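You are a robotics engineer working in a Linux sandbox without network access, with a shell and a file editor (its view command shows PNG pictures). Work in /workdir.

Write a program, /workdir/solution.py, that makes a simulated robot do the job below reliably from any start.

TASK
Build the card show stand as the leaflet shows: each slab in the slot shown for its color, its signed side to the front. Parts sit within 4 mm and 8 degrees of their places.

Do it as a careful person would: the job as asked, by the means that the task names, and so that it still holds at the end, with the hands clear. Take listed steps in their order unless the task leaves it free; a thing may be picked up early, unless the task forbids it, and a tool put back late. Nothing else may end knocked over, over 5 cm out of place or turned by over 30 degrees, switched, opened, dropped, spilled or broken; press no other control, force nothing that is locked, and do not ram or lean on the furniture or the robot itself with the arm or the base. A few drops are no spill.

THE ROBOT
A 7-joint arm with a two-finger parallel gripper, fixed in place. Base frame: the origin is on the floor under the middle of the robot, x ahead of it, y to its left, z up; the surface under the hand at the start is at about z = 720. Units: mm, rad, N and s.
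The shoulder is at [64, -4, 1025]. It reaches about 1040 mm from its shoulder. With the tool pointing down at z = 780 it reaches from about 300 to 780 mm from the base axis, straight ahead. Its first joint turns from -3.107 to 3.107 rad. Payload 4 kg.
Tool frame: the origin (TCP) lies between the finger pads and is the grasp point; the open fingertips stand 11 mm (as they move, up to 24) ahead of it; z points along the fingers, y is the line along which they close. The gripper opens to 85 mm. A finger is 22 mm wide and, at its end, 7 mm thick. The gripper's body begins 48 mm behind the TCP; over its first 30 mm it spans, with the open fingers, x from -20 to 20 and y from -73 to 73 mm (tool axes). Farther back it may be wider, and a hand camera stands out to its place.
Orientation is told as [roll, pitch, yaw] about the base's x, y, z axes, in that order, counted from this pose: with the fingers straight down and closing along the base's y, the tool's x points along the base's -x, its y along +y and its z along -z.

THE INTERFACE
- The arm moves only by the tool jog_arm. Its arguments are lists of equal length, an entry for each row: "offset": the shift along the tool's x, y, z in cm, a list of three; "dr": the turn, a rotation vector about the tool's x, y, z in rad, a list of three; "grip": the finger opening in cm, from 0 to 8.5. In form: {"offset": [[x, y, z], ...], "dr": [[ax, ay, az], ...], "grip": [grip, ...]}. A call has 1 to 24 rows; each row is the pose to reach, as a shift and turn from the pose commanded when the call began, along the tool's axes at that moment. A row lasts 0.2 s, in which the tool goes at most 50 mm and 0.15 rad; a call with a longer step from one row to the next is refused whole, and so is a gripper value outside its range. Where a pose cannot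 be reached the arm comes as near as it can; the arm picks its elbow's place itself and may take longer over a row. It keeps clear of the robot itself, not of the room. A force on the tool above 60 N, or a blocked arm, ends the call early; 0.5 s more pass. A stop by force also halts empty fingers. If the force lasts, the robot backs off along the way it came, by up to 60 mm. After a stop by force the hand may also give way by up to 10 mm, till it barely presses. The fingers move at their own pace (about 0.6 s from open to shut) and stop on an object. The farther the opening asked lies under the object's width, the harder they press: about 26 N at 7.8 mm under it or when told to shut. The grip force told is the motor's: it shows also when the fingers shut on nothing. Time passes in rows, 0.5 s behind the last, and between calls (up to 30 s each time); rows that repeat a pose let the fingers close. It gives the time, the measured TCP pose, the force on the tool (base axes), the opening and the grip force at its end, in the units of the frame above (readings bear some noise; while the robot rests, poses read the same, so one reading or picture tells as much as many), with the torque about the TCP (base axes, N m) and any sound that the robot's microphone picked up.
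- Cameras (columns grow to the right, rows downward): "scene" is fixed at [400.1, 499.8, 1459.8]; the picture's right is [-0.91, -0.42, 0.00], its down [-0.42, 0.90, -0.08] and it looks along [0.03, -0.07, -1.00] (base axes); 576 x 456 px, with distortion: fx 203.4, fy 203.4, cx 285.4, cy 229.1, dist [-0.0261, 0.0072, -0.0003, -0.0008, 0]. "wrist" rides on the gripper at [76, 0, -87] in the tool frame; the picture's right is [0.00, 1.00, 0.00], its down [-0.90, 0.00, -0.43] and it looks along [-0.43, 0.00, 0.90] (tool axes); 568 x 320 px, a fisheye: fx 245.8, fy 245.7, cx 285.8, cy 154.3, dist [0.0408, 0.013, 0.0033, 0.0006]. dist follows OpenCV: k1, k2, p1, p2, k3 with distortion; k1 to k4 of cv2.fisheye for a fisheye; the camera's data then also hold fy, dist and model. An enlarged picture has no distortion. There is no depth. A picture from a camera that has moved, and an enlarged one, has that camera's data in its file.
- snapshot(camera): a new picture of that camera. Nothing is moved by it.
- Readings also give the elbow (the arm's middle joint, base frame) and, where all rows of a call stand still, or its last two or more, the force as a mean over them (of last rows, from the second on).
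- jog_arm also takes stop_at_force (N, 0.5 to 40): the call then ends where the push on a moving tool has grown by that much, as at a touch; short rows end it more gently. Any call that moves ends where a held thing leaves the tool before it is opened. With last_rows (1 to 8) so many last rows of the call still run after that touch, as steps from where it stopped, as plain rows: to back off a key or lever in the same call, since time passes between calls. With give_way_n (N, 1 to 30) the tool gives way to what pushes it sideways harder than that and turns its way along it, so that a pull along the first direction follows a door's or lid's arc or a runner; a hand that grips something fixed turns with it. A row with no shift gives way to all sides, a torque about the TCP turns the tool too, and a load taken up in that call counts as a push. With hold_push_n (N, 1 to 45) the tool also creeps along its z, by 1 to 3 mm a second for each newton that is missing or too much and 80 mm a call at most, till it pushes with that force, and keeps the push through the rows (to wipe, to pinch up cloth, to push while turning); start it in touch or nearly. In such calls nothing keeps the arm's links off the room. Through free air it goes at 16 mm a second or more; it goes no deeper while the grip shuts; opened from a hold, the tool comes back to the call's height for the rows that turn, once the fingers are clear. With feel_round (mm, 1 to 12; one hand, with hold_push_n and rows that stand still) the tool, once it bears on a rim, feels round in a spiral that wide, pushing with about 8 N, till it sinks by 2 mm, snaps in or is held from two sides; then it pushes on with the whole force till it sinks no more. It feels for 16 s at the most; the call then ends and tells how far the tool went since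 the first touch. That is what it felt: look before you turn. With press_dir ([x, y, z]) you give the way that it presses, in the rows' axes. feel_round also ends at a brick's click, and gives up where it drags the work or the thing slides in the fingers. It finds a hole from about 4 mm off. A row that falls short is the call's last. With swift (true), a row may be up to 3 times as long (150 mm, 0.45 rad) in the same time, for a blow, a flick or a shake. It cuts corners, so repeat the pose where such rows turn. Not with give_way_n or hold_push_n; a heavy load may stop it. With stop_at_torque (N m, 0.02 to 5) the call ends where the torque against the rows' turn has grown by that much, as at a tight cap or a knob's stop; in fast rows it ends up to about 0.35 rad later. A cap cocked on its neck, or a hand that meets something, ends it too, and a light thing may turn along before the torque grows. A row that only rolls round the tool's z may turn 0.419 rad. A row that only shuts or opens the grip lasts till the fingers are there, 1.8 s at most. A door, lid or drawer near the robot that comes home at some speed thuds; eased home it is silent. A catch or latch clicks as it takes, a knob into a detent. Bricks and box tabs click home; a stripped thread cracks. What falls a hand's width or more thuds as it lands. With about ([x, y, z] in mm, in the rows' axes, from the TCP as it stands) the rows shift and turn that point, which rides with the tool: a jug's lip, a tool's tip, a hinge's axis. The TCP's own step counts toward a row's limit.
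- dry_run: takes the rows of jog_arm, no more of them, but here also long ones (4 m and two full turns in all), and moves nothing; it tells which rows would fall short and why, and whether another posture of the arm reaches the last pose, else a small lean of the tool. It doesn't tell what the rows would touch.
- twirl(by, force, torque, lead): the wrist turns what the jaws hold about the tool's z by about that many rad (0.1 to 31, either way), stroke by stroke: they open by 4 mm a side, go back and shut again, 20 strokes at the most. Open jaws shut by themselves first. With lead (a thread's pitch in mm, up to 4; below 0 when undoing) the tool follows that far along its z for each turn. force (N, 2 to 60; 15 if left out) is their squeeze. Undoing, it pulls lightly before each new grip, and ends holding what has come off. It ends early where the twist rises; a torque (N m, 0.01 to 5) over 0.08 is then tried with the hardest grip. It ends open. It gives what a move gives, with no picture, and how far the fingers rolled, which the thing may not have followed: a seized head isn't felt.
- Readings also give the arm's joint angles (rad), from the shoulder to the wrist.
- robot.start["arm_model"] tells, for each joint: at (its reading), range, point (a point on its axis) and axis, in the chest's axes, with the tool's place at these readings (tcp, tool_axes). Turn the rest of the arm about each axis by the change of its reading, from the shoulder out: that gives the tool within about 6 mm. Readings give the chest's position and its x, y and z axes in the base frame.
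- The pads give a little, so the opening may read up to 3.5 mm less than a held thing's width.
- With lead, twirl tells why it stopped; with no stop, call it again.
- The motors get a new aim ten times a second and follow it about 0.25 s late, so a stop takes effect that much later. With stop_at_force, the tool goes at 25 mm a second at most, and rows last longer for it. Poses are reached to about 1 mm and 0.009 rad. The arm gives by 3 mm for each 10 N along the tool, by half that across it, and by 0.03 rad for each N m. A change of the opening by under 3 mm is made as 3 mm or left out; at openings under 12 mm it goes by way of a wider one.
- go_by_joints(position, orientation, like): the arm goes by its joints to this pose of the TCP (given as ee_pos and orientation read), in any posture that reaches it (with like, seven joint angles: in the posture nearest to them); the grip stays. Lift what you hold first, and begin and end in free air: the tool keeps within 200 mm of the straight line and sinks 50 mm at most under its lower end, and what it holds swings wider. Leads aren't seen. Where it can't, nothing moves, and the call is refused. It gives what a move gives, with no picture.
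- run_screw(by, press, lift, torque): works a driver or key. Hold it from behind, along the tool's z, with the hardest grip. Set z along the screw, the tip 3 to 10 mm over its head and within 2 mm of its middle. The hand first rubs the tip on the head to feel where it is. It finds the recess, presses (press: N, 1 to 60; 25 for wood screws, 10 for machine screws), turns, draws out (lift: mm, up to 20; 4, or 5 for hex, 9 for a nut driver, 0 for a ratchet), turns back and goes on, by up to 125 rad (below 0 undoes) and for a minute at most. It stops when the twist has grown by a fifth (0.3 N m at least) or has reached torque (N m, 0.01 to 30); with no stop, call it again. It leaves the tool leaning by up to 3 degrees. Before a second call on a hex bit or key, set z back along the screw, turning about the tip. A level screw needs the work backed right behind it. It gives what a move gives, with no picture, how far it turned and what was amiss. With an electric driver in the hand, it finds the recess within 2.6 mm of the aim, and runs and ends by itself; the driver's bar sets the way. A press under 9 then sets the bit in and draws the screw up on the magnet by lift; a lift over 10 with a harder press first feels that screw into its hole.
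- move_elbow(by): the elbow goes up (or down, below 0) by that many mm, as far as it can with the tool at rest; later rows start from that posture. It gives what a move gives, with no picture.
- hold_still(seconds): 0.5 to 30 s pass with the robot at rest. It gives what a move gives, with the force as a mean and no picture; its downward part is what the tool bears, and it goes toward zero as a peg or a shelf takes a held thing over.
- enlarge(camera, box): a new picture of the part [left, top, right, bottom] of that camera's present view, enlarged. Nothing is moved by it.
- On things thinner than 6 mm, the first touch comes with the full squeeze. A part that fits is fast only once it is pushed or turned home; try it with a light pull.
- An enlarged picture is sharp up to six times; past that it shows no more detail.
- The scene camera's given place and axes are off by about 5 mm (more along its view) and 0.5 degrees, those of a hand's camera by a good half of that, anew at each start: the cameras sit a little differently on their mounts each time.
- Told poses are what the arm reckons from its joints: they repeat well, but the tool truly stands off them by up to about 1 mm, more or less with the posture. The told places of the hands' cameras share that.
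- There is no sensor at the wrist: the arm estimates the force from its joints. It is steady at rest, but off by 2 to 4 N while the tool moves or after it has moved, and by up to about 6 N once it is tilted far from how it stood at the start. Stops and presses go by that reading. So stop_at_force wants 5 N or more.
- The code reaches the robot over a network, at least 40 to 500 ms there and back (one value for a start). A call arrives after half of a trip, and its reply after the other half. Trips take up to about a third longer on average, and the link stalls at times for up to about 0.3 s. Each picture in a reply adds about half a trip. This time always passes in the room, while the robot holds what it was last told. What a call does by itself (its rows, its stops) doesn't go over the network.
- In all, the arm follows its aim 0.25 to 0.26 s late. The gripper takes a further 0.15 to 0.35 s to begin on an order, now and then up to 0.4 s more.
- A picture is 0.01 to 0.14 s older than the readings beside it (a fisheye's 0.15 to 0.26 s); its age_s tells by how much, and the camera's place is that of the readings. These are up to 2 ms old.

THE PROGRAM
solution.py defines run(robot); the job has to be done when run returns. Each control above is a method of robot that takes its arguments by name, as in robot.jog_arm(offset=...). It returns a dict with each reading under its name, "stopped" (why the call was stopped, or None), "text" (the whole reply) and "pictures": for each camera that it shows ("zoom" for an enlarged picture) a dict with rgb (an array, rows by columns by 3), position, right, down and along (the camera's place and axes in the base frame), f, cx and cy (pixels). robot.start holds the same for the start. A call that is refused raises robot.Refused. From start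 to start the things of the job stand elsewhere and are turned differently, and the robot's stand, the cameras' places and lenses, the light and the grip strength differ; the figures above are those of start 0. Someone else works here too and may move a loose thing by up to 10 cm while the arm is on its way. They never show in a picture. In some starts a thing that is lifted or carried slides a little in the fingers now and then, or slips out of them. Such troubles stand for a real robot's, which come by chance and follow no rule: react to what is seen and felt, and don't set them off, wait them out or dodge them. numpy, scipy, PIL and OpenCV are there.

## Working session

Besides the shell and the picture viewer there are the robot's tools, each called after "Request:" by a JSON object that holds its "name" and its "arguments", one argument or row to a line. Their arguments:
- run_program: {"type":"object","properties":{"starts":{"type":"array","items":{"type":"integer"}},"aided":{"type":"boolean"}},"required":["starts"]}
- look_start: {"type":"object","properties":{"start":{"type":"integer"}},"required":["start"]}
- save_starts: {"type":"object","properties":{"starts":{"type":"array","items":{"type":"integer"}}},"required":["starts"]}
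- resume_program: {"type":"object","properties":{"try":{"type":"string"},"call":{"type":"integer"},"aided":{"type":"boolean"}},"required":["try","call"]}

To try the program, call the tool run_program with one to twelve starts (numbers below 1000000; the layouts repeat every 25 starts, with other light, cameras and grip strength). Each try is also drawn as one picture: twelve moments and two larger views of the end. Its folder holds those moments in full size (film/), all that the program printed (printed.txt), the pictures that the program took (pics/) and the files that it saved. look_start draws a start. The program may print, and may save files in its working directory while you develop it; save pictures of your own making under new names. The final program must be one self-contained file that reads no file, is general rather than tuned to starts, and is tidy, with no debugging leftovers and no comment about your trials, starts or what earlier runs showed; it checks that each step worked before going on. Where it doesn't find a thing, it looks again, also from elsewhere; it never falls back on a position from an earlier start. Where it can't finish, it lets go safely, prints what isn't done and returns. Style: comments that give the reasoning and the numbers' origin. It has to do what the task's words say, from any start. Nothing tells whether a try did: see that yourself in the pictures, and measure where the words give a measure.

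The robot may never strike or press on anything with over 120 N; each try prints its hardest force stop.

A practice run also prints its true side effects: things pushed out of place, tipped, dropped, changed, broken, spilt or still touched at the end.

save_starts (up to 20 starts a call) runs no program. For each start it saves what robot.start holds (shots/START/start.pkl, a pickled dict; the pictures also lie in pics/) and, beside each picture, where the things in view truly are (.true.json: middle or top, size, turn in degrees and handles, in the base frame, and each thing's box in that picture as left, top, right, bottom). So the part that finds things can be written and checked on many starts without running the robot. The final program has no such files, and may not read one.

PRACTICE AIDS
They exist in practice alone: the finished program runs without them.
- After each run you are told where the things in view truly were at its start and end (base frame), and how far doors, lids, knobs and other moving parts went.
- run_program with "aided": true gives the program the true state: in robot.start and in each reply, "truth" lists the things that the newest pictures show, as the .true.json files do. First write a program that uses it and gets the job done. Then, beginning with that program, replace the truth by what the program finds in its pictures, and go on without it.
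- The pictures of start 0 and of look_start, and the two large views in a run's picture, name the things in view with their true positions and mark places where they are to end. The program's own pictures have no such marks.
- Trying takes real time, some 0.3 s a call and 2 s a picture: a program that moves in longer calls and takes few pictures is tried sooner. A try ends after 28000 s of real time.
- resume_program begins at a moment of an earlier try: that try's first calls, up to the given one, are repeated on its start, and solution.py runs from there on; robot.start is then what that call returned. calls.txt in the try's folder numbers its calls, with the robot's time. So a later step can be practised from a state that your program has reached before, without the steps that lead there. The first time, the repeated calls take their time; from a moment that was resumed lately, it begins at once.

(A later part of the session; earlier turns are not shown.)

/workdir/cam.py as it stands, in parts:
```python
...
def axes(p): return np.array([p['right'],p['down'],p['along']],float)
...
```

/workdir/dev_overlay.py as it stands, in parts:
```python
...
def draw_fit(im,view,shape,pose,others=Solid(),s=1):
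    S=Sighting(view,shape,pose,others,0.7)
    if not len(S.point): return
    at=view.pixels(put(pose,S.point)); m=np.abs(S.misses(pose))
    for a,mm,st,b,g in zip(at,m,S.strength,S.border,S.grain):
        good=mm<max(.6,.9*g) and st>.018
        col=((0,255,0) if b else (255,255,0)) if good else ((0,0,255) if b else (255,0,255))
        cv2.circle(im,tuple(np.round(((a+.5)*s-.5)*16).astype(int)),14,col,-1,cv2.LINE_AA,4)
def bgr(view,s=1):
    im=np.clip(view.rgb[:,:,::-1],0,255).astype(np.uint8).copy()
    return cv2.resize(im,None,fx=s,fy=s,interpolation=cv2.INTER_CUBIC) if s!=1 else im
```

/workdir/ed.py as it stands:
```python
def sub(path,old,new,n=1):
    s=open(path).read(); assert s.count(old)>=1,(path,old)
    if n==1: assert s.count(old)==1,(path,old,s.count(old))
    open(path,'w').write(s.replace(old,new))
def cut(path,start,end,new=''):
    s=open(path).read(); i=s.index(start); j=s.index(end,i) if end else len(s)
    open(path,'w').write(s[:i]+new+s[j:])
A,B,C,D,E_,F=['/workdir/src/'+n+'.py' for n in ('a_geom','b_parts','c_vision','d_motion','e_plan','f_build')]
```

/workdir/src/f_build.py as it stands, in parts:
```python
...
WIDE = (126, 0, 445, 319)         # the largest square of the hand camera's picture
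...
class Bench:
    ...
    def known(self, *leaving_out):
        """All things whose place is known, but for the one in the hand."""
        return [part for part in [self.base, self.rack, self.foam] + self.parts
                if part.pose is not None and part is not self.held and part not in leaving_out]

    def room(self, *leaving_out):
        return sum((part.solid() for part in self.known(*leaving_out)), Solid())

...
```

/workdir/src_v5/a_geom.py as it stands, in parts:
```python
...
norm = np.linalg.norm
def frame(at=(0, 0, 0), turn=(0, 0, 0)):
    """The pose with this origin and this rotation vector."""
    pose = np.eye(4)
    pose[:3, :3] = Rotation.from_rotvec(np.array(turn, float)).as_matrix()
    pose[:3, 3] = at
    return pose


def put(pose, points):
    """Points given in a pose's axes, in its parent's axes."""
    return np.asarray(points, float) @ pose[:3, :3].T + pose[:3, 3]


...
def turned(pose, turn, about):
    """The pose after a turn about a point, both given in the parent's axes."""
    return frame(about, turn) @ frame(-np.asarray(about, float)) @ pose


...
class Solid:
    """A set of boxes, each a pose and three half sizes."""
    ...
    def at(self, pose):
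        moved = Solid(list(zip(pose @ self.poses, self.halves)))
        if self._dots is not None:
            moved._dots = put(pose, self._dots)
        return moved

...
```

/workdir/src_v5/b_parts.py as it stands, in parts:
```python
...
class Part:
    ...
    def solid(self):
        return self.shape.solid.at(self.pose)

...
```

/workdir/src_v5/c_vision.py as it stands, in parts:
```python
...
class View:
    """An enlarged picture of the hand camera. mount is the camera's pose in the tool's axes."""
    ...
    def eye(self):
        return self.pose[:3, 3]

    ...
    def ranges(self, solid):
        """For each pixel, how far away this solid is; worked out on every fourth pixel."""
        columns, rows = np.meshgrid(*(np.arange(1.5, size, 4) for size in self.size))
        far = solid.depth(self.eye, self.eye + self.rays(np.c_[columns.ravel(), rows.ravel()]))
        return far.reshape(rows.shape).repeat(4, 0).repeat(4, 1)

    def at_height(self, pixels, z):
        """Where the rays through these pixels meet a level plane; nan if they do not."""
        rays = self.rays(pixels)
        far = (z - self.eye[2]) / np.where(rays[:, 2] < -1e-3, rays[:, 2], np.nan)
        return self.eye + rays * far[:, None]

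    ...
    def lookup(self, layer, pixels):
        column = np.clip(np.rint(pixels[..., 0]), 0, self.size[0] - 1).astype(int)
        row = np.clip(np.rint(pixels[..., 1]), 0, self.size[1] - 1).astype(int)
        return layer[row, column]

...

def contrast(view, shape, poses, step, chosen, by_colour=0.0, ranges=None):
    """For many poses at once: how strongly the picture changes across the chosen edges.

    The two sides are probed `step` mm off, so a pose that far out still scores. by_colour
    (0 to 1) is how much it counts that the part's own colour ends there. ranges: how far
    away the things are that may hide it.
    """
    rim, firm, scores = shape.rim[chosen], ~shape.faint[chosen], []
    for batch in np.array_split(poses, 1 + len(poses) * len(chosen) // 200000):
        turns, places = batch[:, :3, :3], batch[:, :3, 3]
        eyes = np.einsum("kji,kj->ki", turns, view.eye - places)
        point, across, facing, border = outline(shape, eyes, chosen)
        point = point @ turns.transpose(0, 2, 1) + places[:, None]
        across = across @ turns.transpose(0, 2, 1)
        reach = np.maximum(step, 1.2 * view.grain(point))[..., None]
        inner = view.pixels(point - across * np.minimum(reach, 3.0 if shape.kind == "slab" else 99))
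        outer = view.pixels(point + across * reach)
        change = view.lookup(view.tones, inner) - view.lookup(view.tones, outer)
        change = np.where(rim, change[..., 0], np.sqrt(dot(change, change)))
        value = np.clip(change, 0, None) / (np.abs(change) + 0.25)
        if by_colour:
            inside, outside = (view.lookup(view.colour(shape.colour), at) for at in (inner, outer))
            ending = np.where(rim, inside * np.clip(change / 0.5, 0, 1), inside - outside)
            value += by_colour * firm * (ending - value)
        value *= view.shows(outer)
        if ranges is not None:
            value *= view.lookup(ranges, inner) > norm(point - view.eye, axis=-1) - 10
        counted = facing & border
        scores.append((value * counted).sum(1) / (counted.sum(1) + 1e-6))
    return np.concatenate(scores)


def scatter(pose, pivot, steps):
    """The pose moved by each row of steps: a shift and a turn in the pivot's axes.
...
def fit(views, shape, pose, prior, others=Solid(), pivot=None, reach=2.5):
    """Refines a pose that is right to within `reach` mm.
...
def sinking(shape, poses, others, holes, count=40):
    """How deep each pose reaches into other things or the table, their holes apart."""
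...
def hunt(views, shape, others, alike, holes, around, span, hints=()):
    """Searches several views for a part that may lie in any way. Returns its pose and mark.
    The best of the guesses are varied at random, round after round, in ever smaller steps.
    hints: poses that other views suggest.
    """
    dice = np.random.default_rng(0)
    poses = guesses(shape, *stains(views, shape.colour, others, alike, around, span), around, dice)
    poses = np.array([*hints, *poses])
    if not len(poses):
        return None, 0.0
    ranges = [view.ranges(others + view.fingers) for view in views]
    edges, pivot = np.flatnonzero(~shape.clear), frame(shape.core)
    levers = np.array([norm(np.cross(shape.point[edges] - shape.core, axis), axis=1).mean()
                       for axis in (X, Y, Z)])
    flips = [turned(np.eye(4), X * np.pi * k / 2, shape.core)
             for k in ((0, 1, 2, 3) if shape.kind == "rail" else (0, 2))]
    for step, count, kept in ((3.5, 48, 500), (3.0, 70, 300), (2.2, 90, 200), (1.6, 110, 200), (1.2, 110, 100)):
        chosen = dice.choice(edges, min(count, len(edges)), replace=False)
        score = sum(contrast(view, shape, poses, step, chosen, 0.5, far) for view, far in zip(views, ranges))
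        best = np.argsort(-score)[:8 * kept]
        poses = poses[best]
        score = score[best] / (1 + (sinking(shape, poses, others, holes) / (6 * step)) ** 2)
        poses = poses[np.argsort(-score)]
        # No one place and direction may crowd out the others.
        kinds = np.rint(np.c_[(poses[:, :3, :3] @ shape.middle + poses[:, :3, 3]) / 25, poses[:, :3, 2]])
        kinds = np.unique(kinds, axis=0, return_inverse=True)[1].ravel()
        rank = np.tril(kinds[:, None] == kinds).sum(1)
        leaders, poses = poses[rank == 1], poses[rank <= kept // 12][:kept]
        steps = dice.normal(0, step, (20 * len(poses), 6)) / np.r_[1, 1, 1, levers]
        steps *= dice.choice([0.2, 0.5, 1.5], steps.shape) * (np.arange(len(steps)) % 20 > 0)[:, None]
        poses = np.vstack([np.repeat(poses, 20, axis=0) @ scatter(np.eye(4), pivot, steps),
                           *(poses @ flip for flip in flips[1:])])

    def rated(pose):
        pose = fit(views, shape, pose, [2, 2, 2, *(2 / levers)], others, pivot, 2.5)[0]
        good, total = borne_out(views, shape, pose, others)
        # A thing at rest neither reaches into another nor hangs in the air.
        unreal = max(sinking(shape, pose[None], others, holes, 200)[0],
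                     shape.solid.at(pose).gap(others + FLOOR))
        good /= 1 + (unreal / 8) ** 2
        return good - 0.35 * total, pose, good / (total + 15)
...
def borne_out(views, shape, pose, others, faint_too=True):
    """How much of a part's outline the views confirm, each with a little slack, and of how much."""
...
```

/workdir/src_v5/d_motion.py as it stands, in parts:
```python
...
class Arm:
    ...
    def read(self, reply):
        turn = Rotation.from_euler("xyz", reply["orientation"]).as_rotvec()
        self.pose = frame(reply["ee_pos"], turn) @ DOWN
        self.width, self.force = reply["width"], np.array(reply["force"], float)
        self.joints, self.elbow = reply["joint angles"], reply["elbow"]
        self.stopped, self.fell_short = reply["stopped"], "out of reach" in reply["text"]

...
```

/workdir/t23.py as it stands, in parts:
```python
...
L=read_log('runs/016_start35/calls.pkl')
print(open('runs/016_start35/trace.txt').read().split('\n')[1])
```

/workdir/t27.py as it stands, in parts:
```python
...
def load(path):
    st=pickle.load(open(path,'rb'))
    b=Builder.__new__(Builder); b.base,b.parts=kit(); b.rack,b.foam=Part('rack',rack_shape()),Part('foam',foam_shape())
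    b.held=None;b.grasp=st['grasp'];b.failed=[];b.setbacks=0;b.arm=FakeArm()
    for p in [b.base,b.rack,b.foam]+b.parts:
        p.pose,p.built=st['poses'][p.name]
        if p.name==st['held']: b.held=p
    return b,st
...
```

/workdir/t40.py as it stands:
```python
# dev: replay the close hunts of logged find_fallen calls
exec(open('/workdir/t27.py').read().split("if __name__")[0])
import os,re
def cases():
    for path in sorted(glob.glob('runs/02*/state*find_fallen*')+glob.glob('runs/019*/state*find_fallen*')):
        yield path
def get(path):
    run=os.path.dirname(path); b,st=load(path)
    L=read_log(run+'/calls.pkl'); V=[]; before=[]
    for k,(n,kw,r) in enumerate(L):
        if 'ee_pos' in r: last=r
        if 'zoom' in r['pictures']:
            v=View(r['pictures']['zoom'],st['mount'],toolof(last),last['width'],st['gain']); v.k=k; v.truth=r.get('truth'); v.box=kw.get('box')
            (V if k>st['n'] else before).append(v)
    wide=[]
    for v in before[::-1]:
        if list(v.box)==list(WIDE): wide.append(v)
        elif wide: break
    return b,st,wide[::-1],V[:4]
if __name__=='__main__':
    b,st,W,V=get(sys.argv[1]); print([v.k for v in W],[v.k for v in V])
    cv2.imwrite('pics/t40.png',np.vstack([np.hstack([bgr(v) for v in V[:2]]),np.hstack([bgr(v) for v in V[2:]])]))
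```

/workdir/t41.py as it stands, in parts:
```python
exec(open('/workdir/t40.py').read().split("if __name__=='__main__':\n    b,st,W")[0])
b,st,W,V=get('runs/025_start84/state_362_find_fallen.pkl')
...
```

```bash
cd /workdir && python3 - <<'E'
from ed import *
sub(C,'''        poses = np.vstack([np.repeat(poses, 20, axis=0) @ scatter(np.eye(4), pivot, steps),
                           *(poses @ flip for flip in flips[1:])])
''','''        # A pose may have only one long edge right, so it is also rolled about those.
        rolls = [turned(np.eye(4), long * angle, shape.core + shape.half * dice.choice((-1, 1), 3))
                 for angle in dice.uniform(-2, 2, 8 * len(poses))]
        poses = np.vstack([np.repeat(poses, 20, axis=0) @ scatter(np.eye(4), pivot, steps),
                           np.repeat(poses, 8, axis=0) @ rolls, *(poses @ flip for flip in flips[1:])])
''')
sub(C,'''    edges, pivot = np.flatnonzero(~shape.clear), frame(shape.core)
''','''    edges, pivot, long = np.flatnonzero(~shape.clear), frame(shape.core), np.eye(3)[shape.half.argmax()]
''')
E
cat > t42.py <<'E'
exec(open('/workdir/t40.py').read().split("if __name__=='__main__':\n    b,st,W")[0])
for a in sys.argv[1:]:
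    run,n,name=a.split(':')
    b,st,W,V=get('runs/%s/state_%s_find_fallen.pkl'%(run,n))
    part=[p for p in b.parts if p.pose is None and p.name.startswith(name)][0]; shape=part.shape; room=b.room()
    holes=sum((Solid(p.shape.holes).at(p.pose) for p in b.known()),Solid())
    alike=sum((p.solid() for p in b.known() if p.shape.colour==shape.colour),Solid())
    t=time.time(); p,m=hunt(W,shape,room,alike,holes,V[0].at_height(V[0].size[None]/2,780)[0],450)
    print(a,len(W),'wide',None if p is None else (put(p,shape.middle),p[:3,2]),'%.2f'%m,'%.0f s'%(time.time()-t))
    if p is None: continue
    p,m=hunt(V,shape,room,alike,holes,put(p,shape.core),160)
    print('     close',None if p is None else (put(p,shape.middle),p[:3,2]),'%.2f'%m,'%.0f s'%(time.time()-t),flush=True)
E
ls runs/025*/state*fallen* | tr '\n' ' '; (python3 t42.py 025_start84:362:purple 025_start84:425:purple 025_start84:608:purple > o1.txt &) ; python3 t42.py 025_start77:942:red 025_start77:993:red 025_start86:477:red; sleep 5; cat o1.txt
```

```text
runs/025_start76/state_101_find_fallen.pkl runs/025_start76/state_352_find_fallen.pkl runs/025_start77/state_374_find_fallen.pkl runs/025_start77/state_432_find_fallen.pkl runs/025_start77/state_490_find_fallen.pkl runs/025_start77/state_534_find_fallen.pkl runs/025_start77/state_592_find_fallen.pkl runs/025_start77/state_650_find_fallen.pkl runs/025_start77/state_942_find_fallen.pkl runs/025_start77/state_993_find_fallen.pkl runs/025_start79/state_396_find_fallen.pkl runs/025_start81/state_259_find_fallen.pkl runs/025_start81/state_318_find_fallen.pkl runs/025_start81/state_644_find_fallen.pkl runs/025_start81/state_678_find_fallen.pkl runs/025_start81/state_721_find_fallen.pkl runs/025_start81/state_839_find_fallen.pkl runs/025_start81/state_886_find_fallen.pkl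 runs/025_start81/state_931_find_fallen.pkl runs/025_start82/state_182_find_fallen.pkl runs/025_start82/state_231_find_fallen.pkl runs/025_start82/state_584_find_fallen.pkl runs/025_start82/state_772_find_fallen.pkl runs/025_start82/state_818_find_fallen.pkl runs/025_start82/state_861_find_fallen.pkl runs/025_start84/state_362_find_fallen.pkl runs/025_start84/state_425_find_fallen.pkl runs/025_start84/state_608_find_fallen.pkl runs/025_start86/state_373_find_fallen.pkl 025_start77:942:red 6 wide (array([695.56, 495.61, 787.43]), array([-0.58, -0.71, -0.4 ])) 0.31 16 s
     close (array([725.26, 467.58, 786.76]), array([-0.89, -0.08, -0.46])) 0.34 28 s
025_start77:993:red 9 wide (array([730.98, 460.55, 778.14]), array([-0.94, -0.07, -0.32])) 0.37 21 s
     close (array([688.35, 492.33, 796.21]), array([-0.19, -0.69, -0.7 ])) 0.39 33 s
025_start84:362:purple 6 wide (array([660.42, 121.45, 810.96]), array([0.29, 0.16, 0.94])) 0.41 17 s
     close (array([660.39, 122.01, 819.16]), array([0.47, 0.22, 0.86])) 0.46 29 s
025_start84:425:purple 9 wide (array([670.2 , 187.48, 829.13]), array([-0.33, -0.92, -0.19])) 0.40 22 s
     close (array([680.12, 129.06, 813.57]), array([ 0.03, -0.01,  1.  ])) 0.38 33 sTraceback (most recent call last):
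  File "/workdir/t42.py", line 4, in <module>
    b,st,W,V=get('runs/%s/state_%s_find_fallen.pkl'%(run,n))
             ~~~^^^^^^^^^^^^^^^^^^^^^^^^^^^^^^^^^^^^^^^^^^^^
  File "<string>", line 8, in get
  File "<string>", line 4, in load
FileNotFoundError: [Errno 2] No such file or directory: 'runs/025_start86/state_477_find_fallen.pkl'
```

```bash
cd /workdir && cat > t43.py <<'E'
# dev: collect hunts with truth into hunts.pkl
exec(open('/workdir/t40.py').read().split("if __name__=='__main__':\n    b,st,W")[0])
out=[]
names=set()
for run in sorted(glob.glob('runs/019*')+glob.glob('runs/02*')):
    tr=open(run+'/trace.txt').read() if os.path.exists(run+'/trace.txt') else ''
    for path in sorted(glob.glob(run+'/state*find_fallen*')):
        n=int(path.split('_')[-3])
        ms=re.findall(r'#%d +hunt (\w+) (\w+)'%n,tr)
        if not ms: continue
        kind,colour=ms[-1]
        try: b,st,W,V=get(path)
        except Exception as e: print(path,e); continue
        if len(V)<4 or any(list(v.box)==list(WIDE) for v in V) or len(W)<5: continue
        lost=[p for p in b.parts if p.pose is None and p.shape.kind==kind and p.shape.colour==colour]
        if not lost: continue
        cnt={}
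        for v in V:
            for t in v.truth or []:
                names.add(t['name'])
                if kind in t['name'] and all(norm(put(p.pose,p.shape.middle)-t['centre'])>8 for p in b.known()):
                    cnt.setdefault(tuple(t['centre']),[]).append(t)
        if len(cnt)!=1 or len([p for p in b.parts if p.pose is None and p.shape.kind==kind])!=1: continue
        (c,ts),=cnt.items()
        if len(ts)<3: continue
        print(path,kind,colour,ts[0],flush=True)
        out.append(dict(path=path,name=lost[0].name,truth=ts[0],W=[(v.rgb.astype(np.uint8),v.focal,v.centre,v.tool,v.fingers) for v in W],V=[(v.rgb.astype(np.uint8),v.focal,v.centre,v.tool,v.fingers) for v in V]))
print(names)
pickle.dump(out,open('hunts.pkl','wb'))
E
time python3 t43.py | cut -c1-220
```

```text
runs/019_start51/state_117_find_fallen.pkl post oak {'name': 'tall post', 'centre': [239.0, 466.0, 764.0], 'size': [20.0, 20.0, 148.0], 'yaw': 46.0, 'tilt': 80, 'foot_top_z': [741.0, 787.0]}
runs/019_start51/state_464_find_fallen.pkl slab green {'name': 'autograph slab', 'centre': [530.0, 178.0, 813.0], 'size': [80.0, 6.0, 136.0], 'yaw': 131.0, 'tilt': 20, 'foot_top_z': [748.0, 878.0]}
runs/019_start52/state_199_find_fallen.pkl rail walnut {'name': 'slotted rail', 'centre': [390.0, 376.0, 755.0], 'size': [238.0, 30.0, 22.0], 'yaw': 176.0, 'tilt': 180, 'foot_top_z': [744.0, 766.0]}
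runs/019_start52/state_460_find_fallen.pkl slab yellow {'name': 'autograph slab', 'centre': [480.0, 405.0, 737.0], 'size': [80.0, 6.0, 136.0], 'yaw': 141.0, 'tilt': 102, 'foot_top_z': [720.0, 754.0]}
runs/019_start54/state_093_find_fallen.pkl post oak {'name': 'tall post', 'centre': [487.0, 581.0, 730.0], 'size': [20.0, 20.0, 148.0], 'yaw': 146.0, 'tilt': 90, 'foot_top_z': [720.0, 740.0]}
runs/019_start54/state_418_find_fallen.pkl slab blue {'name': 'autograph slab', 'centre': [519.0, 415.0, 869.0], 'size': [80.0, 6.0, 136.0], 'yaw': 78.0, 'tilt': 5, 'foot_top_z': [801.0, 937.0]}
runs/019_start55/state_386_find_fallen.pkl slab green {'name': 'autograph slab', 'centre': [484.0, 183.0, 723.0], 'size': [80.0, 6.0, 136.0], 'yaw': 59.0, 'tilt': 90, 'foot_top_z': [720.0, 726.0]}
runs/019_start56/state_219_find_fallen.pkl post oak {'name': 'short post', 'centre': [356.0, 433.0, 749.0], 'size': [20.0, 20.0, 83.0], 'yaw': 138.0, 'tilt': 53, 'foot_top_z': [716.0, 782.0]}
runs/019_start56/state_323_find_fallen.pkl slab orange {'name': 'autograph slab', 'centre': [533.0, 224.0, 785.0], 'size': [80.0, 6.0, 136.0], 'yaw': -159.0, 'tilt': 20, 'foot_top_z': [720.0, 850.0]}
runs/019_start57/state_189_find_fallen.pkl post oak {'name': 'short post', 'centre': [313.0, 650.0, 757.0], 'size': [20.0, 20.0, 83.0], 'yaw': -36.0, 'tilt': 74, 'foot_top_z': [736.0, 777.0]}
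runs/019_start57/state_436_find_fallen.pkl slab blue {'name': 'autograph slab', 'centre': [882.0, 162.0, 738.0], 'size': [80.0, 6.0, 136.0], 'yaw': -149.0, 'tilt': 90, 'foot_top_z': [720.0, 757.0]}
runs/019_start59/state_220_find_fallen.pkl post oak {'name': 'short post', 'centre': [421.0, 430.0, 758.0], 'size': [20.0, 20.0, 83.0], 'yaw': 48.0, 'tilt': 90, 'foot_top_z': [744.0, 772.0]}
runs/019_start61/state_086_find_fallen.pkl post oak {'name': 'tall post', 'centre': [390.0, 254.0, 754.0], 'size': [20.0, 20.0, 148.0], 'yaw': 121.0, 'tilt': 90, 'foot_top_z': [744.0, 764.0]}
runs/019_start61/state_423_find_fallen.pkl slab red {'name': 'autograph slab', 'centre': [295.0, 411.0, 746.0], 'size': [80.0, 6.0, 136.0], 'yaw': -98.0, 'tilt': 92, 'foot_top_z': [740.0, 751.0]}
runs/021_start59/state_043_find_fallen.pkl 'NoneType' object is not iterable
runs/021_start59/state_112_find_fallen.pkl post oak {'name': 'short post', 'centre': [422.0, 435.0, 754.0], 'size': [20.0, 20.0, 83.0], 'yaw': 47.0, 'tilt': 90, 'foot_top_z': [744.0, 764.0]}
runs/021_start59/state_166_find_fallen.pkl post oak {'name': 'short post', 'centre': [423.0, 434.0, 754.0], 'size': [20.0, 20.0, 83.0], 'yaw': 47.0, 'tilt': 90, 'foot_top_z': [744.0, 764.0]}
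runs/021_start59/state_220_find_fallen.pkl post oak {'name': 'short post', 'centre': [423.0, 434.0, 754.0], 'size': [20.0, 20.0, 83.0], 'yaw': 47.0, 'tilt': 90, 'foot_top_z': [744.0, 764.0]}
runs/021_start59/state_286_find_fallen.pkl post oak {'name': 'short post', 'centre': [423.0, 434.0, 754.0], 'size': [20.0, 20.0, 83.0], 'yaw': 47.0, 'tilt': 90, 'foot_top_z': [744.0, 764.0]}
runs/021_start59/state_342_find_fallen.pkl post oak {'name': 'short post', 'centre': [423.0, 434.0, 754.0], 'size': [20.0, 20.0, 83.0], 'yaw': 47.0, 'tilt': 90, 'foot_top_z': [744.0, 764.0]}
runs/021_start59/state_398_find_fallen.pkl post oak {'name': 'short post', 'centre': [424.0, 434.0, 754.0], 'size': [20.0, 20.0, 83.0], 'yaw': 47.0, 'tilt': 90, 'foot_top_z': [744.0, 764.0]}
runs/021_start59/state_456_find_fallen.pkl post oak {'name': 'short post', 'centre': [424.0, 434.0, 754.0], 'size': [20.0, 20.0, 83.0], 'yaw': 47.0, 'tilt': 90, 'foot_top_z': [744.0, 764.0]}
runs/022_start50/state_477_find_fallen.pkl slab red {'name': 'autograph slab', 'centre': [650.0, 54.0, 810.0], 'size': [80.0, 6.0, 136.0], 'yaw': -20.0, 'tilt': 26, 'foot_top_z': [748.0, 873.0]}
runs/022_start51/state_1094_find_fallen.pkl post oak {'name': 'tall post', 'centre': [384.0, 231.0, 804.0], 'size': [20.0, 20.0, 148.0], 'yaw': 28.0, 'tilt': 4, 'foot_top_z': [729.0, 878.0]}
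runs/022_start51/state_1819_find_fallen.pkl rail walnut {'name': 'slotted rail', 'centre': [131.0, 590.0, 751.0], 'size': [238.0, 30.0, 22.0], 'yaw': 167.0, 'tilt': 0, 'foot_top_z': [740.0, 762.0]}
runs/022_start51/state_182_find_fallen.pkl post oak {'name': 'tall post', 'centre': [360.0, 335.0, 754.0], 'size': [20.0, 20.0, 148.0], 'yaw': -99.0, 'tilt': 90, 'foot_top_z': [744.0, 764.0]}
runs/022_start51/state_2049_find_fallen.pkl rail walnut {'name': 'slotted rail', 'centre': [-160.0, 1143.0, 11.0], 'size': [238.0, 30.0, 22.0], 'yaw': -63.0, 'tilt': 180, 'foot_top_z': [0.0, 22.0]}
runs/022_start51/state_2165_find_fallen.pkl rail walnut {'name': 'slotted rail', 'centre': [-160.0, 1143.0, 11.0], 'size': [238.0, 30.0, 22.0], 'yaw': -63.0, 'tilt': 180, 'foot_top_z': [0.0, 22.0]}
runs/022_start51/state_520_find_fallen.pkl post oak {'name': 'tall post', 'centre': [384.0, 231.0, 804.0], 'size': [20.0, 20.0, 148.0], 'yaw': 28.0, 'tilt': 4, 'foot_top_z': [729.0, 878.0]}
runs/022_start51/state_560_find_fallen.pkl rail walnut {'name': 'slotted rail', 'centre': [332.0, 320.0, 870.0], 'size': [238.0, 30.0, 22.0], 'yaw': -62.0, 'tilt': 4, 'foot_top_z': [858.0, 882.0]}
runs/022_start51/state_687_find_fallen.pkl post oak {'name': 'tall post', 'centre': [384.0, 231.0, 804.0], 'size': [20.0, 20.0, 148.0], 'yaw': 28.0, 'tilt': 4, 'foot_top_z': [729.0, 878.0]}
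runs/022_start51/state_946_find_fallen.pkl post oak {'name': 'tall post', 'centre': [384.0, 231.0, 804.0], 'size': [20.0, 20.0, 148.0], 'yaw': 28.0, 'tilt': 4, 'foot_top_z': [729.0, 878.0]}
runs/022_start53/state_408_find_fallen.pkl slab green {'name': 'autograph slab', 'centre': [484.0, 477.0, 745.0], 'size': [80.0, 6.0, 136.0], 'yaw': 160.0, 'tilt': 102, 'foot_top_z': [720.0, 769.0]}
runs/022_start54/state_119_find_fallen.pkl post oak {'name': 'tall post', 'centre': [376.0, 498.0, 730.0], 'size': [20.0, 20.0, 148.0], 'yaw': -47.0, 'tilt': 90, 'foot_top_z': [720.0, 740.0]}
runs/022_start54/state_162_find_fallen.pkl post oak {'name': 'tall post', 'centre': [321.0, 423.0, 730.0], 'size': [20.0, 20.0, 148.0], 'yaw': -142.0, 'tilt': 90, 'foot_top_z': [720.0, 740.0]}
runs/022_start54/state_569_find_fallen.pkl slab blue {'name': 'autograph slab', 'centre': [608.0, 413.0, 747.0], 'size': [80.0, 6.0, 136.0], 'yaw': 102.0, 'tilt': 90, 'foot_top_z': [744.0, 751.0]}
runs/022_start54/state_652_find_fallen.pkl slab blue {'name': 'autograph slab', 'centre': [282.0, 624.0, 743.0], 'size': [80.0, 6.0, 136.0], 'yaw': 21.0, 'tilt': 90, 'foot_top_z': [740.0, 746.0]}
runs/022_start57/state_250_find_fallen.pkl post oak {'name': 'short post', 'centre': [277.0, 769.0, 730.0], 'size': [20.0, 20.0, 83.0], 'yaw': 90.0, 'tilt': 90, 'foot_top_z': [720.0, 740.0]}
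runs/022_start57/state_550_find_fallen.pkl slab blue {'name': 'autograph slab', 'centre': [777.0, 130.0, 809.0], 'size': [80.0, 6.0, 136.0], 'yaw': -32.0, 'tilt': 33, 'foot_top_z': [743.0, 876.0]}
runs/022_start58/state_228_find_fallen.pkl post oak {'name': 'short post', 'centre': [352.0, 538.0, 750.0], 'size': [20.0, 20.0, 83.0], 'yaw': -39.0, 'tilt': 90, 'foot_top_z': [740.0, 760.0]}
runs/022_start58/state_491_find_fallen.pkl slab blue {'name': 'autograph slab', 'centre': [565.0, 88.0, 751.0], 'size': [80.0, 6.0, 136.0], 'yaw': 71.0, 'tilt': 90, 'foot_top_z': [748.0, 754.0]}
runs/022_start59/state_231_find_fallen.pkl post oak {'name': 'short post', 'centre': [360.0, 505.0, 737.0], 'size': [20.0, 20.0, 83.0], 'yaw': 110.0, 'tilt': 75, 'foot_top_z': [716.0, 757.0]}
runs/022_start59/state_428_find_fallen.pkl slab green {'name': 'autograph slab', 'centre': [517.0, 150.0, 750.0], 'size': [80.0, 6.0, 136.0], 'yaw': 63.0, 'tilt': 92, 'foot_top_z': [744.0, 756.0]}
runs/022_start59/state_621_find_fallen.pkl slab green {'name': 'autograph slab', 'centre': [622.0, -50.0, 751.0], 'size': [80.0, 6.0, 136.0], 'yaw': 21.0, 'tilt': 90, 'foot_top_z': [748.0, 754.0]}
runs/022_start59/state_692_find_fallen.pkl slab green {'name': 'autograph slab', 'centre': [622.0, -50.0, 751.0], 'size': [80.0, 6.0, 136.0], 'yaw': 21.0, 'tilt': 90, 'foot_top_z': [748.0, 754.0]}
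runs/022_start60/state_126_find_fallen.pkl post oak {'name': 'tall post', 'centre': [386.0, 669.0, 730.0], 'size': [20.0, 20.0, 148.0], 'yaw': -61.0, 'tilt': 90, 'foot_top_z': [720.0, 740.0]}
runs/024_start59/state_025_find_fallen.pkl slab green {'name': 'autograph slab', 'centre': [623.0, -43.0, 751.0], 'size': [80.0, 6.0, 136.0], 'yaw': 22.0, 'tilt': 90, 'foot_top_z': [748.0, 754.0]}
runs/025_start76/state_101_find_fallen.pkl post oak {'name': 'tall post', 'centre': [420.0, 420.0, 754.0], 'size': [20.0, 20.0, 148.0], 'yaw': -122.0, 'tilt': 90, 'foot_top_z': [744.0, 764.0]}
runs/025_start76/state_352_find_fallen.pkl slab orange {'name': 'autograph slab', 'centre': [475.0, 408.0, 743.0], 'size': [80.0, 6.0, 136.0], 'yaw': 92.0, 'tilt': 103, 'foot_top_z': [720.0, 766.0]}
runs/025_start77/state_374_find_fallen.pkl rail walnut {'name': 'slotted rail', 'centre': [352.0, 402.0, 735.0], 'size': [238.0, 30.0, 22.0], 'yaw': 48.0, 'tilt': 90, 'foot_top_z': [720.0, 750.0]}
runs/025_start77/state_432_find_fallen.pkl rail walnut {'name': 'slotted rail', 'centre': [323.0, 371.0, 735.0], 'size': [238.0, 30.0, 22.0], 'yaw': 48.0, 'tilt': 90, 'foot_top_z': [720.0, 750.0]}
runs/025_start77/state_490_find_fallen.pkl rail walnut {'name': 'slotted rail', 'centre': [351.0, 404.0, 735.0], 'size': [238.0, 30.0, 22.0], 'yaw': 49.0, 'tilt': 90, 'foot_top_z': [720.0, 750.0]}
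runs/025_start77/state_534_find_fallen.pkl rail walnut {'name': 'slotted rail', 'centre': [324.0, 372.0, 735.0], 'size': [238.0, 30.0, 22.0], 'yaw': 49.0, 'tilt': 90, 'foot_top_z': [720.0, 750.0]}
runs/025_start77/state_592_find_fallen.pkl rail walnut {'name': 'slotted rail', 'centre': [356.0, 409.0, 735.0], 'size': [238.0, 30.0, 22.0], 'yaw': 49.0, 'tilt': 90, 'foot_top_z': [720.0, 750.0]}
runs/025_start77/state_650_find_fallen.pkl rail walnut {'name': 'slotted rail', 'centre': [385.0, 441.0, 735.0], 'size': [238.0, 30.0, 22.0], 'yaw': 50.0, 'tilt': 90, 'foot_top_z': [720.0, 750.0]}
runs/025_start77/state_942_find_fallen.pkl slab red {'name': 'autograph slab', 'centre': [1054.0, -181.0, 723.0], 'size': [80.0, 6.0, 136.0], 'yaw': 65.0, 'tilt': 90, 'foot_top_z': [720.0, 726.0]}
runs/025_start77/state_993_find_fallen.pkl slab red {'name': 'autograph slab', 'centre': [1054.0, -181.0, 723.0], 'size': [80.0, 6.0, 136.0], 'yaw': 65.0, 'tilt': 90, 'foot_top_z': [720.0, 726.0]}
runs/025_start79/state_396_find_fallen.pkl slab green {'name': 'autograph slab', 'centre': [608.0, 303.0, 742.0], 'size': [80.0, 6.0, 136.0], 'yaw': 82.0, 'tilt': 105, 'foot_top_z': [720.0, 764.0]}
runs/025_start81/state_259_find_fallen.pkl rail walnut {'name': 'slotted rail', 'centre': [410.0, 353.0, 759.0], 'size': [238.0, 30.0, 22.0], 'yaw': 161.0, 'tilt': 90, 'foot_top_z': [744.0, 774.0]}
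runs/025_start81/state_318_find_fallen.pkl rail walnut {'name': 'slotted rail', 'centre': [410.0, 353.0, 759.0], 'size': [238.0, 30.0, 22.0], 'yaw': 161.0, 'tilt': 90, 'foot_top_z': [744.0, 774.0]}
runs/025_start81/state_644_find_fallen.pkl rail walnut {'name': 'slotted rail', 'centre': [410.0, 350.0, 759.0], 'size': [238.0, 30.0, 22.0], 'yaw': 162.0, 'tilt': 90, 'foot_top_z': [744.0, 774.0]}
runs/025_start81/state_678_find_fallen.pkl slab yellow {'name': 'autograph slab', 'centre': [630.0, 180.0, 751.0], 'size': [80.0, 6.0, 136.0], 'yaw': -149.0, 'tilt': 90, 'foot_top_z': [748.0, 754.0]}
runs/025_start81/state_721_find_fallen.pkl rail walnut {'name': 'slotted rail', 'centre': [410.0, 350.0, 759.0], 'size': [238.0, 30.0, 22.0], 'yaw': 162.0, 'tilt': 90, 'foot_top_z': [744.0, 774.0]}
runs/025_start81/state_839_find_fallen.pkl rail walnut {'name': 'slotted rail', 'centre': [410.0, 350.0, 759.0], 'size': [238.0, 30.0, 22.0], 'yaw': 162.0, 'tilt': 90, 'foot_top_z': [744.0, 774.0]}
runs/025_start81/state_886_find_fallen.pkl rail walnut {'name': 'slotted rail', 'centre': [410.0, 350.0, 759.0], 'size': [238.0, 30.0, 22.0], 'yaw': 162.0, 'tilt': 90, 'foot_top_z': [744.0, 774.0]}
runs/025_start81/state_931_find_fallen.pkl rail walnut {'name': 'slotted rail', 'centre': [410.0, 350.0, 759.0], 'size': [238.0, 30.0, 22.0], 'yaw': 162.0, 'tilt': 90, 'foot_top_z': [744.0, 774.0]}
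runs/025_start82/state_182_find_fallen.pkl post oak {'name': 'short post', 'centre': [483.0, 465.0, 775.0], 'size': [20.0, 20.0, 83.0], 'yaw': -119.0, 'tilt': 36, 'foot_top_z': [735.0, 815.0]}
runs/025_start82/state_231_find_fallen.pkl post oak {'name': 'short post', 'centre': [483.0, 465.0, 775.0], 'size': [20.0, 20.0, 83.0], 'yaw': -119.0, 'tilt': 36, 'foot_top_z': [735.0, 815.0]}
runs/025_start82/state_584_find_fallen.pkl slab red {'name': 'autograph slab', 'centre': [810.0, 68.0, 780.0], 'size': [80.0, 6.0, 136.0], 'yaw': -39.0, 'tilt': 70, 'foot_top_z': [719.0, 840.0]}
runs/025_start82/state_772_find_fallen.pkl slab red {'name': 'autograph slab', 'centre': [524.0, 343.0, 784.0], 'size': [80.0, 6.0, 136.0], 'yaw': 138.0, 'tilt': 90, 'foot_top_z': [744.0, 824.0]}
runs/025_start82/state_818_find_fallen.pkl slab red {'name': 'autograph slab', 'centre': [447.0, 394.0, 784.0], 'size': [80.0, 6.0, 136.0], 'yaw': -121.0, 'tilt': 90, 'foot_top_z': [744.0, 824.0]}
runs/025_start82/state_861_find_fallen.pkl slab red {'name': 'autograph slab', 'centre': [409.0, 422.0, 781.0], 'size': [80.0, 6.0, 136.0], 'yaw': -34.0, 'tilt': 69, 'foot_top_z': [719.0, 843.0]}
runs/025_start84/state_362_find_fallen.pkl slab purple {'name': 'autograph slab', 'centre': [653.0, 119.0, 803.0], 'size': [80.0, 6.0, 136.0], 'yaw': -65.0, 'tilt': 31, 'foot_top_z': [743.0, 863.0]}
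runs/025_start84/state_425_find_fallen.pkl slab purple {'name': 'autograph slab', 'centre': [653.0, 119.0, 803.0], 'size': [80.0, 6.0, 136.0], 'yaw': -65.0, 'tilt': 31, 'foot_top_z': [743.0, 863.0]}
runs/025_start84/state_608_find_fallen.pkl slab purple {'name': 'autograph slab', 'centre': [664.0, 128.0, 802.0], 'size': [80.0, 6.0, 136.0], 'yaw': -69.0, 'tilt': 32, 'foot_top_z': [743.0, 862.0]}
runs/025_start86/state_373_find_fallen.pkl slab orange {'name': 'autograph slab', 'centre': [592.0, 284.0, 723.0], 'size': [80.0, 6.0, 136.0], 'yaw': -80.0, 'tilt': 90, 'foot_top_z': [720.0, 726.0]}
{'autograph slab', 'slotted rail', 'display base', 'foam block', 'tall post', 'red price sign', 'card show stand leaflet', 'short post', 'sorting block', 'blue t-shirt', 'green size sign'}
real	3m14.254s
user	2m53.652s
sys	0m20.400s
```

```bash
cd /workdir && cat > t44.py <<'E'
# dev: hunt benchmark.  t44.py V|W half [src override file]
exec(open('/workdir/t27.py').read().split("if __name__")[0])
if len(sys.argv)>3: exec(open(sys.argv[3]).read())
H=pickle.load(open('hunts.pkl','rb'))
want='84/state_362 84/state_425 84/state_608 81/state_259 81/state_644 81/state_839 81/state_931 82/state_861 82/state_584 57/state_550 50/state_477 51/state_464 56/state_323 52/state_199 77/state_374 77/state_490 56/state_219 59/state_428 54/state_569 51/state_560'.split()
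H=[h for w in want for h in H if w in h['path']]
if sys.argv[2] in '01': H=H[int(sys.argv[2])::2]
else: H=[h for h in H if any(w in h['path'] for w in sys.argv[2].split(','))]
def setup(h,key):
    b,st=load(h['path']); part=[p for p in b.parts if p.name==h['name']][0]
    V=[]
    for rgb,f,c,tool,fing in h[key]:
        v=View(dict(rgb=rgb,f=f,cx=c[0],cy=c[1]),st['mount'],tool,85,st['gain']); V.append(v)
    holes=sum((Solid(p.shape.holes).at(p.pose) for p in b.known()),Solid())
    alike=sum((p.solid() for p in b.known() if p.shape.colour==part.shape.colour),Solid())
    return V,part.shape,b.room(),alike,holes
if __name__=='__main__':
  for h in H:
    V,shape,room,alike,holes=setup(h,sys.argv[1]); c=np.array(h['truth']['centre']); t=time.time()
    p,m=hunt(V,shape,room,alike,holes,c+[30,-30,0],160 if sys.argv[1]=='V' else 450)
    e=999 if p is None else norm(put(p,shape.middle)-c)
    print('%-32s %-6s err %5.1f mark %.2f %3.0f s %s'%(h['path'][5:-16],shape.colour,e,m,time.time()-t,'' if e<4 else 'MISS'),flush=True)
E
python3 - <<'E'
from ed import *
sub(C,'''        # A pose may have only one long edge right, so it is also rolled about those.
        rolls = [turned(np.eye(4), long * angle, shape.core + shape.half * dice.choice((-1, 1), 3))
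                 for angle in dice.uniform(-2, 2, 8 * len(poses))]
''','''        # A pose may have only some of its edges right, so it is also rolled about its long
        # edges and slid along its axes.
        rolls = [turned(np.eye(4), long * angle, shape.core + shape.half * dice.choice((-1, 1), 3))
                 if k % 2 else frame(np.eye(3)[dice.integers(3)] * 15 * angle)
                 for k, angle in enumerate(dice.uniform(-2, 2, 8 * len(poses)))]
''')
E
cat > bench.sh <<'E'
python3 t44.py $1 0 $2 > o1.txt & python3 t44.py $1 1 $2 > o2.txt; wait; sort o1.txt o2.txt
E
sed -n '/^def hunt/,/^def borne_out/p' src_v5/c_vision.py | head -n -1 > old_hunt.py
sh bench.sh V old_hunt.py; echo; sh bench.sh V
```

```text
019_start51/state_464            green  err   1.3 mark 0.88  11 s 
019_start52/state_199            walnut err   1.0 mark 0.89  14 s 
019_start56/state_219            oak    err   1.3 mark 0.88  10 s 
019_start56/state_323            orange err   0.5 mark 0.89  11 s 
022_start50/state_477            red    err 108.2 mark 0.74  11 s MISS
022_start51/state_560            walnut err  92.1 mark 0.92  14 s MISS
022_start54/state_569            blue   err   0.8 mark 0.87  12 s 
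022_start57/state_550            blue   err   0.7 mark 0.87  11 s 
022_start59/state_428            green  err   0.7 mark 0.91  12 s 
025_start77/state_374            walnut err 136.9 mark 0.21  14 s MISS
025_start77/state_490            walnut err   0.6 mark 0.86  13 s 
025_start81/state_259            walnut err  75.9 mark 0.17  14 s MISS
025_start81/state_644            walnut err  85.9 mark 0.51  14 s MISS
025_start81/state_839            walnut err  20.3 mark 0.60  14 s MISS
025_start81/state_931            walnut err  21.3 mark 0.62  14 s MISS
025_start82/state_584            red    err   1.1 mark 0.83  10 s 
025_start82/state_861            red    err   1.0 mark 0.87  12 s 
025_start84/state_362            purple err  69.2 mark 0.36  11 s MISS
025_start84/state_425            purple err   2.2 mark 0.66  11 s 
025_start84/state_608            purple err   0.7 mark 0.89  11 s 

019_start51/state_464            green  err   1.3 mark 0.88  14 s 
019_start52/state_199            walnut err   1.0 mark 0.89  16 s 
019_start56/state_219            oak    err   1.3 mark 0.88  12 s 
019_start56/state_323            orange err   0.5 mark 0.89  14 s 
022_start50/state_477            red    err   0.7 mark 0.89  14 s 
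022_start51/state_560            walnut err 175.5 mark 0.33  15 s MISS
022_start54/state_569            blue   err   0.8 mark 0.87  12 s 
022_start57/state_550            blue   err   2.8 mark 0.86  13 s 
022_start59/state_428            green  err   0.7 mark 0.91  13 s 
025_start77/state_374            walnut err 140.8 mark 0.22  16 s MISS
025_start77/state_490            walnut err   0.6 mark 0.86  14 s 
025_start81/state_259            walnut err  76.6 mark 0.22  18 s MISS
025_start81/state_644            walnut err  82.9 mark 0.48  17 s MISS
025_start81/state_839            walnut err  20.5 mark 0.59  17 s MISS
025_start81/state_931            walnut err  21.4 mark 0.62  17 s MISS
025_start82/state_584            red    err   1.2 mark 0.83  13 s 
025_start82/state_861            red    err   0.9 mark 0.88  14 s 
025_start84/state_362            purple err   0.9 mark 0.85  15 s 
025_start84/state_425            purple err   1.1 mark 0.88  15 s 
025_start84/state_608            purple err   0.7 mark 0.89  14 s 
```

```bash
cd /workdir && cat > t45.py <<'E'
exec(open('/workdir/t44.py').read().split("if __name__=='__main__':\n  for h")[0])
rows=[]
for h in H:
    V,shape,room,alike,holes=setup(h,sys.argv[1]); t=h['truth']
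    for sg in (1,-1):
        P=frame(t['centre'],Z*np.radians(t['yaw']))@frame(turn=X*sg*np.radians(t['tilt']))@frame(-shape.middle)
        P2,m=fit(V,shape,P,[2,2,2,.05,.02,.02],room,frame(shape.core),2.5)
        g=borne_out(V,shape,P2,room); edges=np.flatnonzero(~shape.clear)
        print(h['path'],sg,'%.2f'%m,g,'%.2f'%(g[0]/(g[1]+15)),sinking(shape,P2[None],room,holes,200),put(P2,shape.middle),[sum(contrast(v,shape,P2[None],s,edges,.5,v.ranges(room+v.fingers)) for v in V) for s in (3.5,2.2,1.2)])
        if sg==1 or m>best[1]: best=(P2,m)
    ims=[]
    for v in V[:4]:
        im=bgr(v); draw_fit(im,v,shape,best[0],room); ims.append(im)
    rows.append(np.hstack(ims))
cv2.imwrite('pics/t45.jpg',np.vstack(rows))
E
python3 t45.py V 81/state_839,81/state_644,81/state_259
```

```text
runs/025_start81/state_259_find_fallen.pkl 1 0.68 [118.69 161.22] 0.67 [0.09] [410.93 352.8  758.75] [array([1.02]), array([1.01]), array([1.04])]
runs/025_start81/state_259_find_fallen.pkl -1 0.91 [135.61 146.43] 0.84 [0.32] [410.51 352.9  758.63] [array([1.05]), array([1.2]), array([1.23])]
runs/025_start81/state_644_find_fallen.pkl 1 0.75 [103.45 140.32] 0.67 [0.63] [410.3  349.3  758.94] [array([1.27]), array([1.29]), array([1.27])]
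runs/025_start81/state_644_find_fallen.pkl -1 0.96 [103.72 109.45] 0.83 [0.63] [410.3  349.29 758.94] [array([1.34]), array([1.37]), array([1.35])]
runs/025_start81/state_839_find_fallen.pkl 1 0.78 [117.17 145.76] 0.73 [0.99] [410.44 349.18 758.53] [array([1.34]), array([1.39]), array([1.41])]
runs/025_start81/state_839_find_fallen.pkl -1 0.92 [131.4  140.76] 0.84 [0.94] [410.43 349.14 758.53] [array([1.34]), array([1.47]), array([1.56])]
```

View /workdir/pics/t45.jpg

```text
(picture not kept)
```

```bash
cd /workdir && python3 - <<'E'
from ed import *
sub(C,'''def contrast(view, shape, poses, step, chosen, by_colour=0.0, ranges=None):''','''def contrast(view, shape, poses, step, chosen, by_colour=0.0, ranges=None, alike=None):''')
sub(C,'''    (0 to 1) is how much it counts that the part's own colour ends there. ranges: how far
    away the things are that may hide it.
''','''    (0 to 1) is how much it counts that the part's own colour ends there. ranges: how far
    away the things are that may hide it. alike: the pixels of known things of its colour.
''')
sub(C,'''            value += by_colour * firm * (ending - value)
''','''            weight = by_colour * firm
            if alike is not None:
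                # In front of such a thing the colour can't end, and its own outline proves nothing.
                inside, outside = view.lookup(alike, inner), view.lookup(alike, outer)
                weight = weight * (rim | ~outside)
                ending, value = (v * (outside | ~inside) for v in (ending, value))
            value += weight * (ending - value)
''')
sub(C,'''    ranges = [view.ranges(others + view.fingers) for view in views]
''','''    ranges = [view.ranges(others + view.fingers) for view in views]
    masks = [view.ranges(alike) < far + 1 for view, far in zip(views, ranges)]
''')
sub(C,'''        score = sum(contrast(view, shape, poses, step, chosen, 0.5, far) for view, far in zip(views, ranges))
''','''        score = sum(contrast(view, shape, poses, step, chosen, 0.5, far, mask)
                    for view, far, mask in zip(views, ranges, masks))
''')
E
sh bench.sh V;  sh bench.sh W
```

```text
019_start51/state_464            green  err   1.3 mark 0.88  14 s 
019_start52/state_199            walnut err   1.0 mark 0.89  16 s 
019_start56/state_219            oak    err   1.3 mark 0.88  13 s 
019_start56/state_323            orange err   0.5 mark 0.89  13 s 
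022_start50/state_477            red    err   0.7 mark 0.89  13 s 
022_start51/state_560            walnut err  97.8 mark 0.40  15 s MISS
022_start54/state_569            blue   err   0.8 mark 0.87  13 s 
022_start57/state_550            blue   err   2.8 mark 0.86  14 s 
022_start59/state_428            green  err   0.7 mark 0.91  14 s 
025_start77/state_374            walnut err 134.3 mark 0.23  17 s MISS
025_start77/state_490            walnut err   0.6 mark 0.86  16 s 
025_start81/state_259            walnut err   0.4 mark 0.84  17 s 
025_start81/state_644            walnut err  11.1 mark 0.57  17 s MISS
025_start81/state_839            walnut err   1.1 mark 0.83  17 s 
025_start81/state_931            walnut err  21.4 mark 0.62  17 s MISS
025_start82/state_584            red    err   1.2 mark 0.83  13 s 
025_start82/state_861            red    err   0.9 mark 0.88  15 s 
025_start84/state_362            purple err   0.9 mark 0.85  15 s 
025_start84/state_425            purple err   1.1 mark 0.88  15 s 
025_start84/state_608            purple err   0.7 mark 0.89  13 s 
019_start51/state_464            green  err   1.2 mark 0.80  38 s 
019_start52/state_199            walnut err  59.1 mark 0.31  26 s MISS
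019_start56/state_219            oak    err   1.4 mark 0.75  22 s 
019_start56/state_323            orange err   0.5 mark 0.80  20 s 
022_start50/state_477            red    err   1.1 mark 0.78  19 s 
022_start51/state_560            walnut err 180.6 mark 0.41  24 s MISS
022_start54/state_569            blue   err   0.7 mark 0.78  40 s 
022_start57/state_550            blue   err   2.1 mark 0.64  17 s 
022_start59/state_428            green  err   2.4 mark 0.67  20 s 
025_start77/state_374            walnut err 144.2 mark 0.40  23 s MISS
025_start77/state_490            walnut err 129.4 mark 0.36  26 s MISS
025_start81/state_259            walnut err  96.4 mark 0.25  22 s MISS
025_start81/state_644            walnut err  91.6 mark 0.31  24 s MISS
025_start81/state_839            walnut err   0.8 mark 0.78  22 s 
025_start81/state_931            walnut err  11.5 mark 0.54  24 s MISS
025_start82/state_584            red    err   1.2 mark 0.67  18 s 
025_start82/state_861            red    err   2.2 mark 0.58  20 s 
025_start84/state_362            purple err  59.7 mark 0.36  20 s MISS
025_start84/state_425            purple err  66.8 mark 0.44  27 s MISS
025_start84/state_608            purple err  63.6 mark 0.39  18 s MISS
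```

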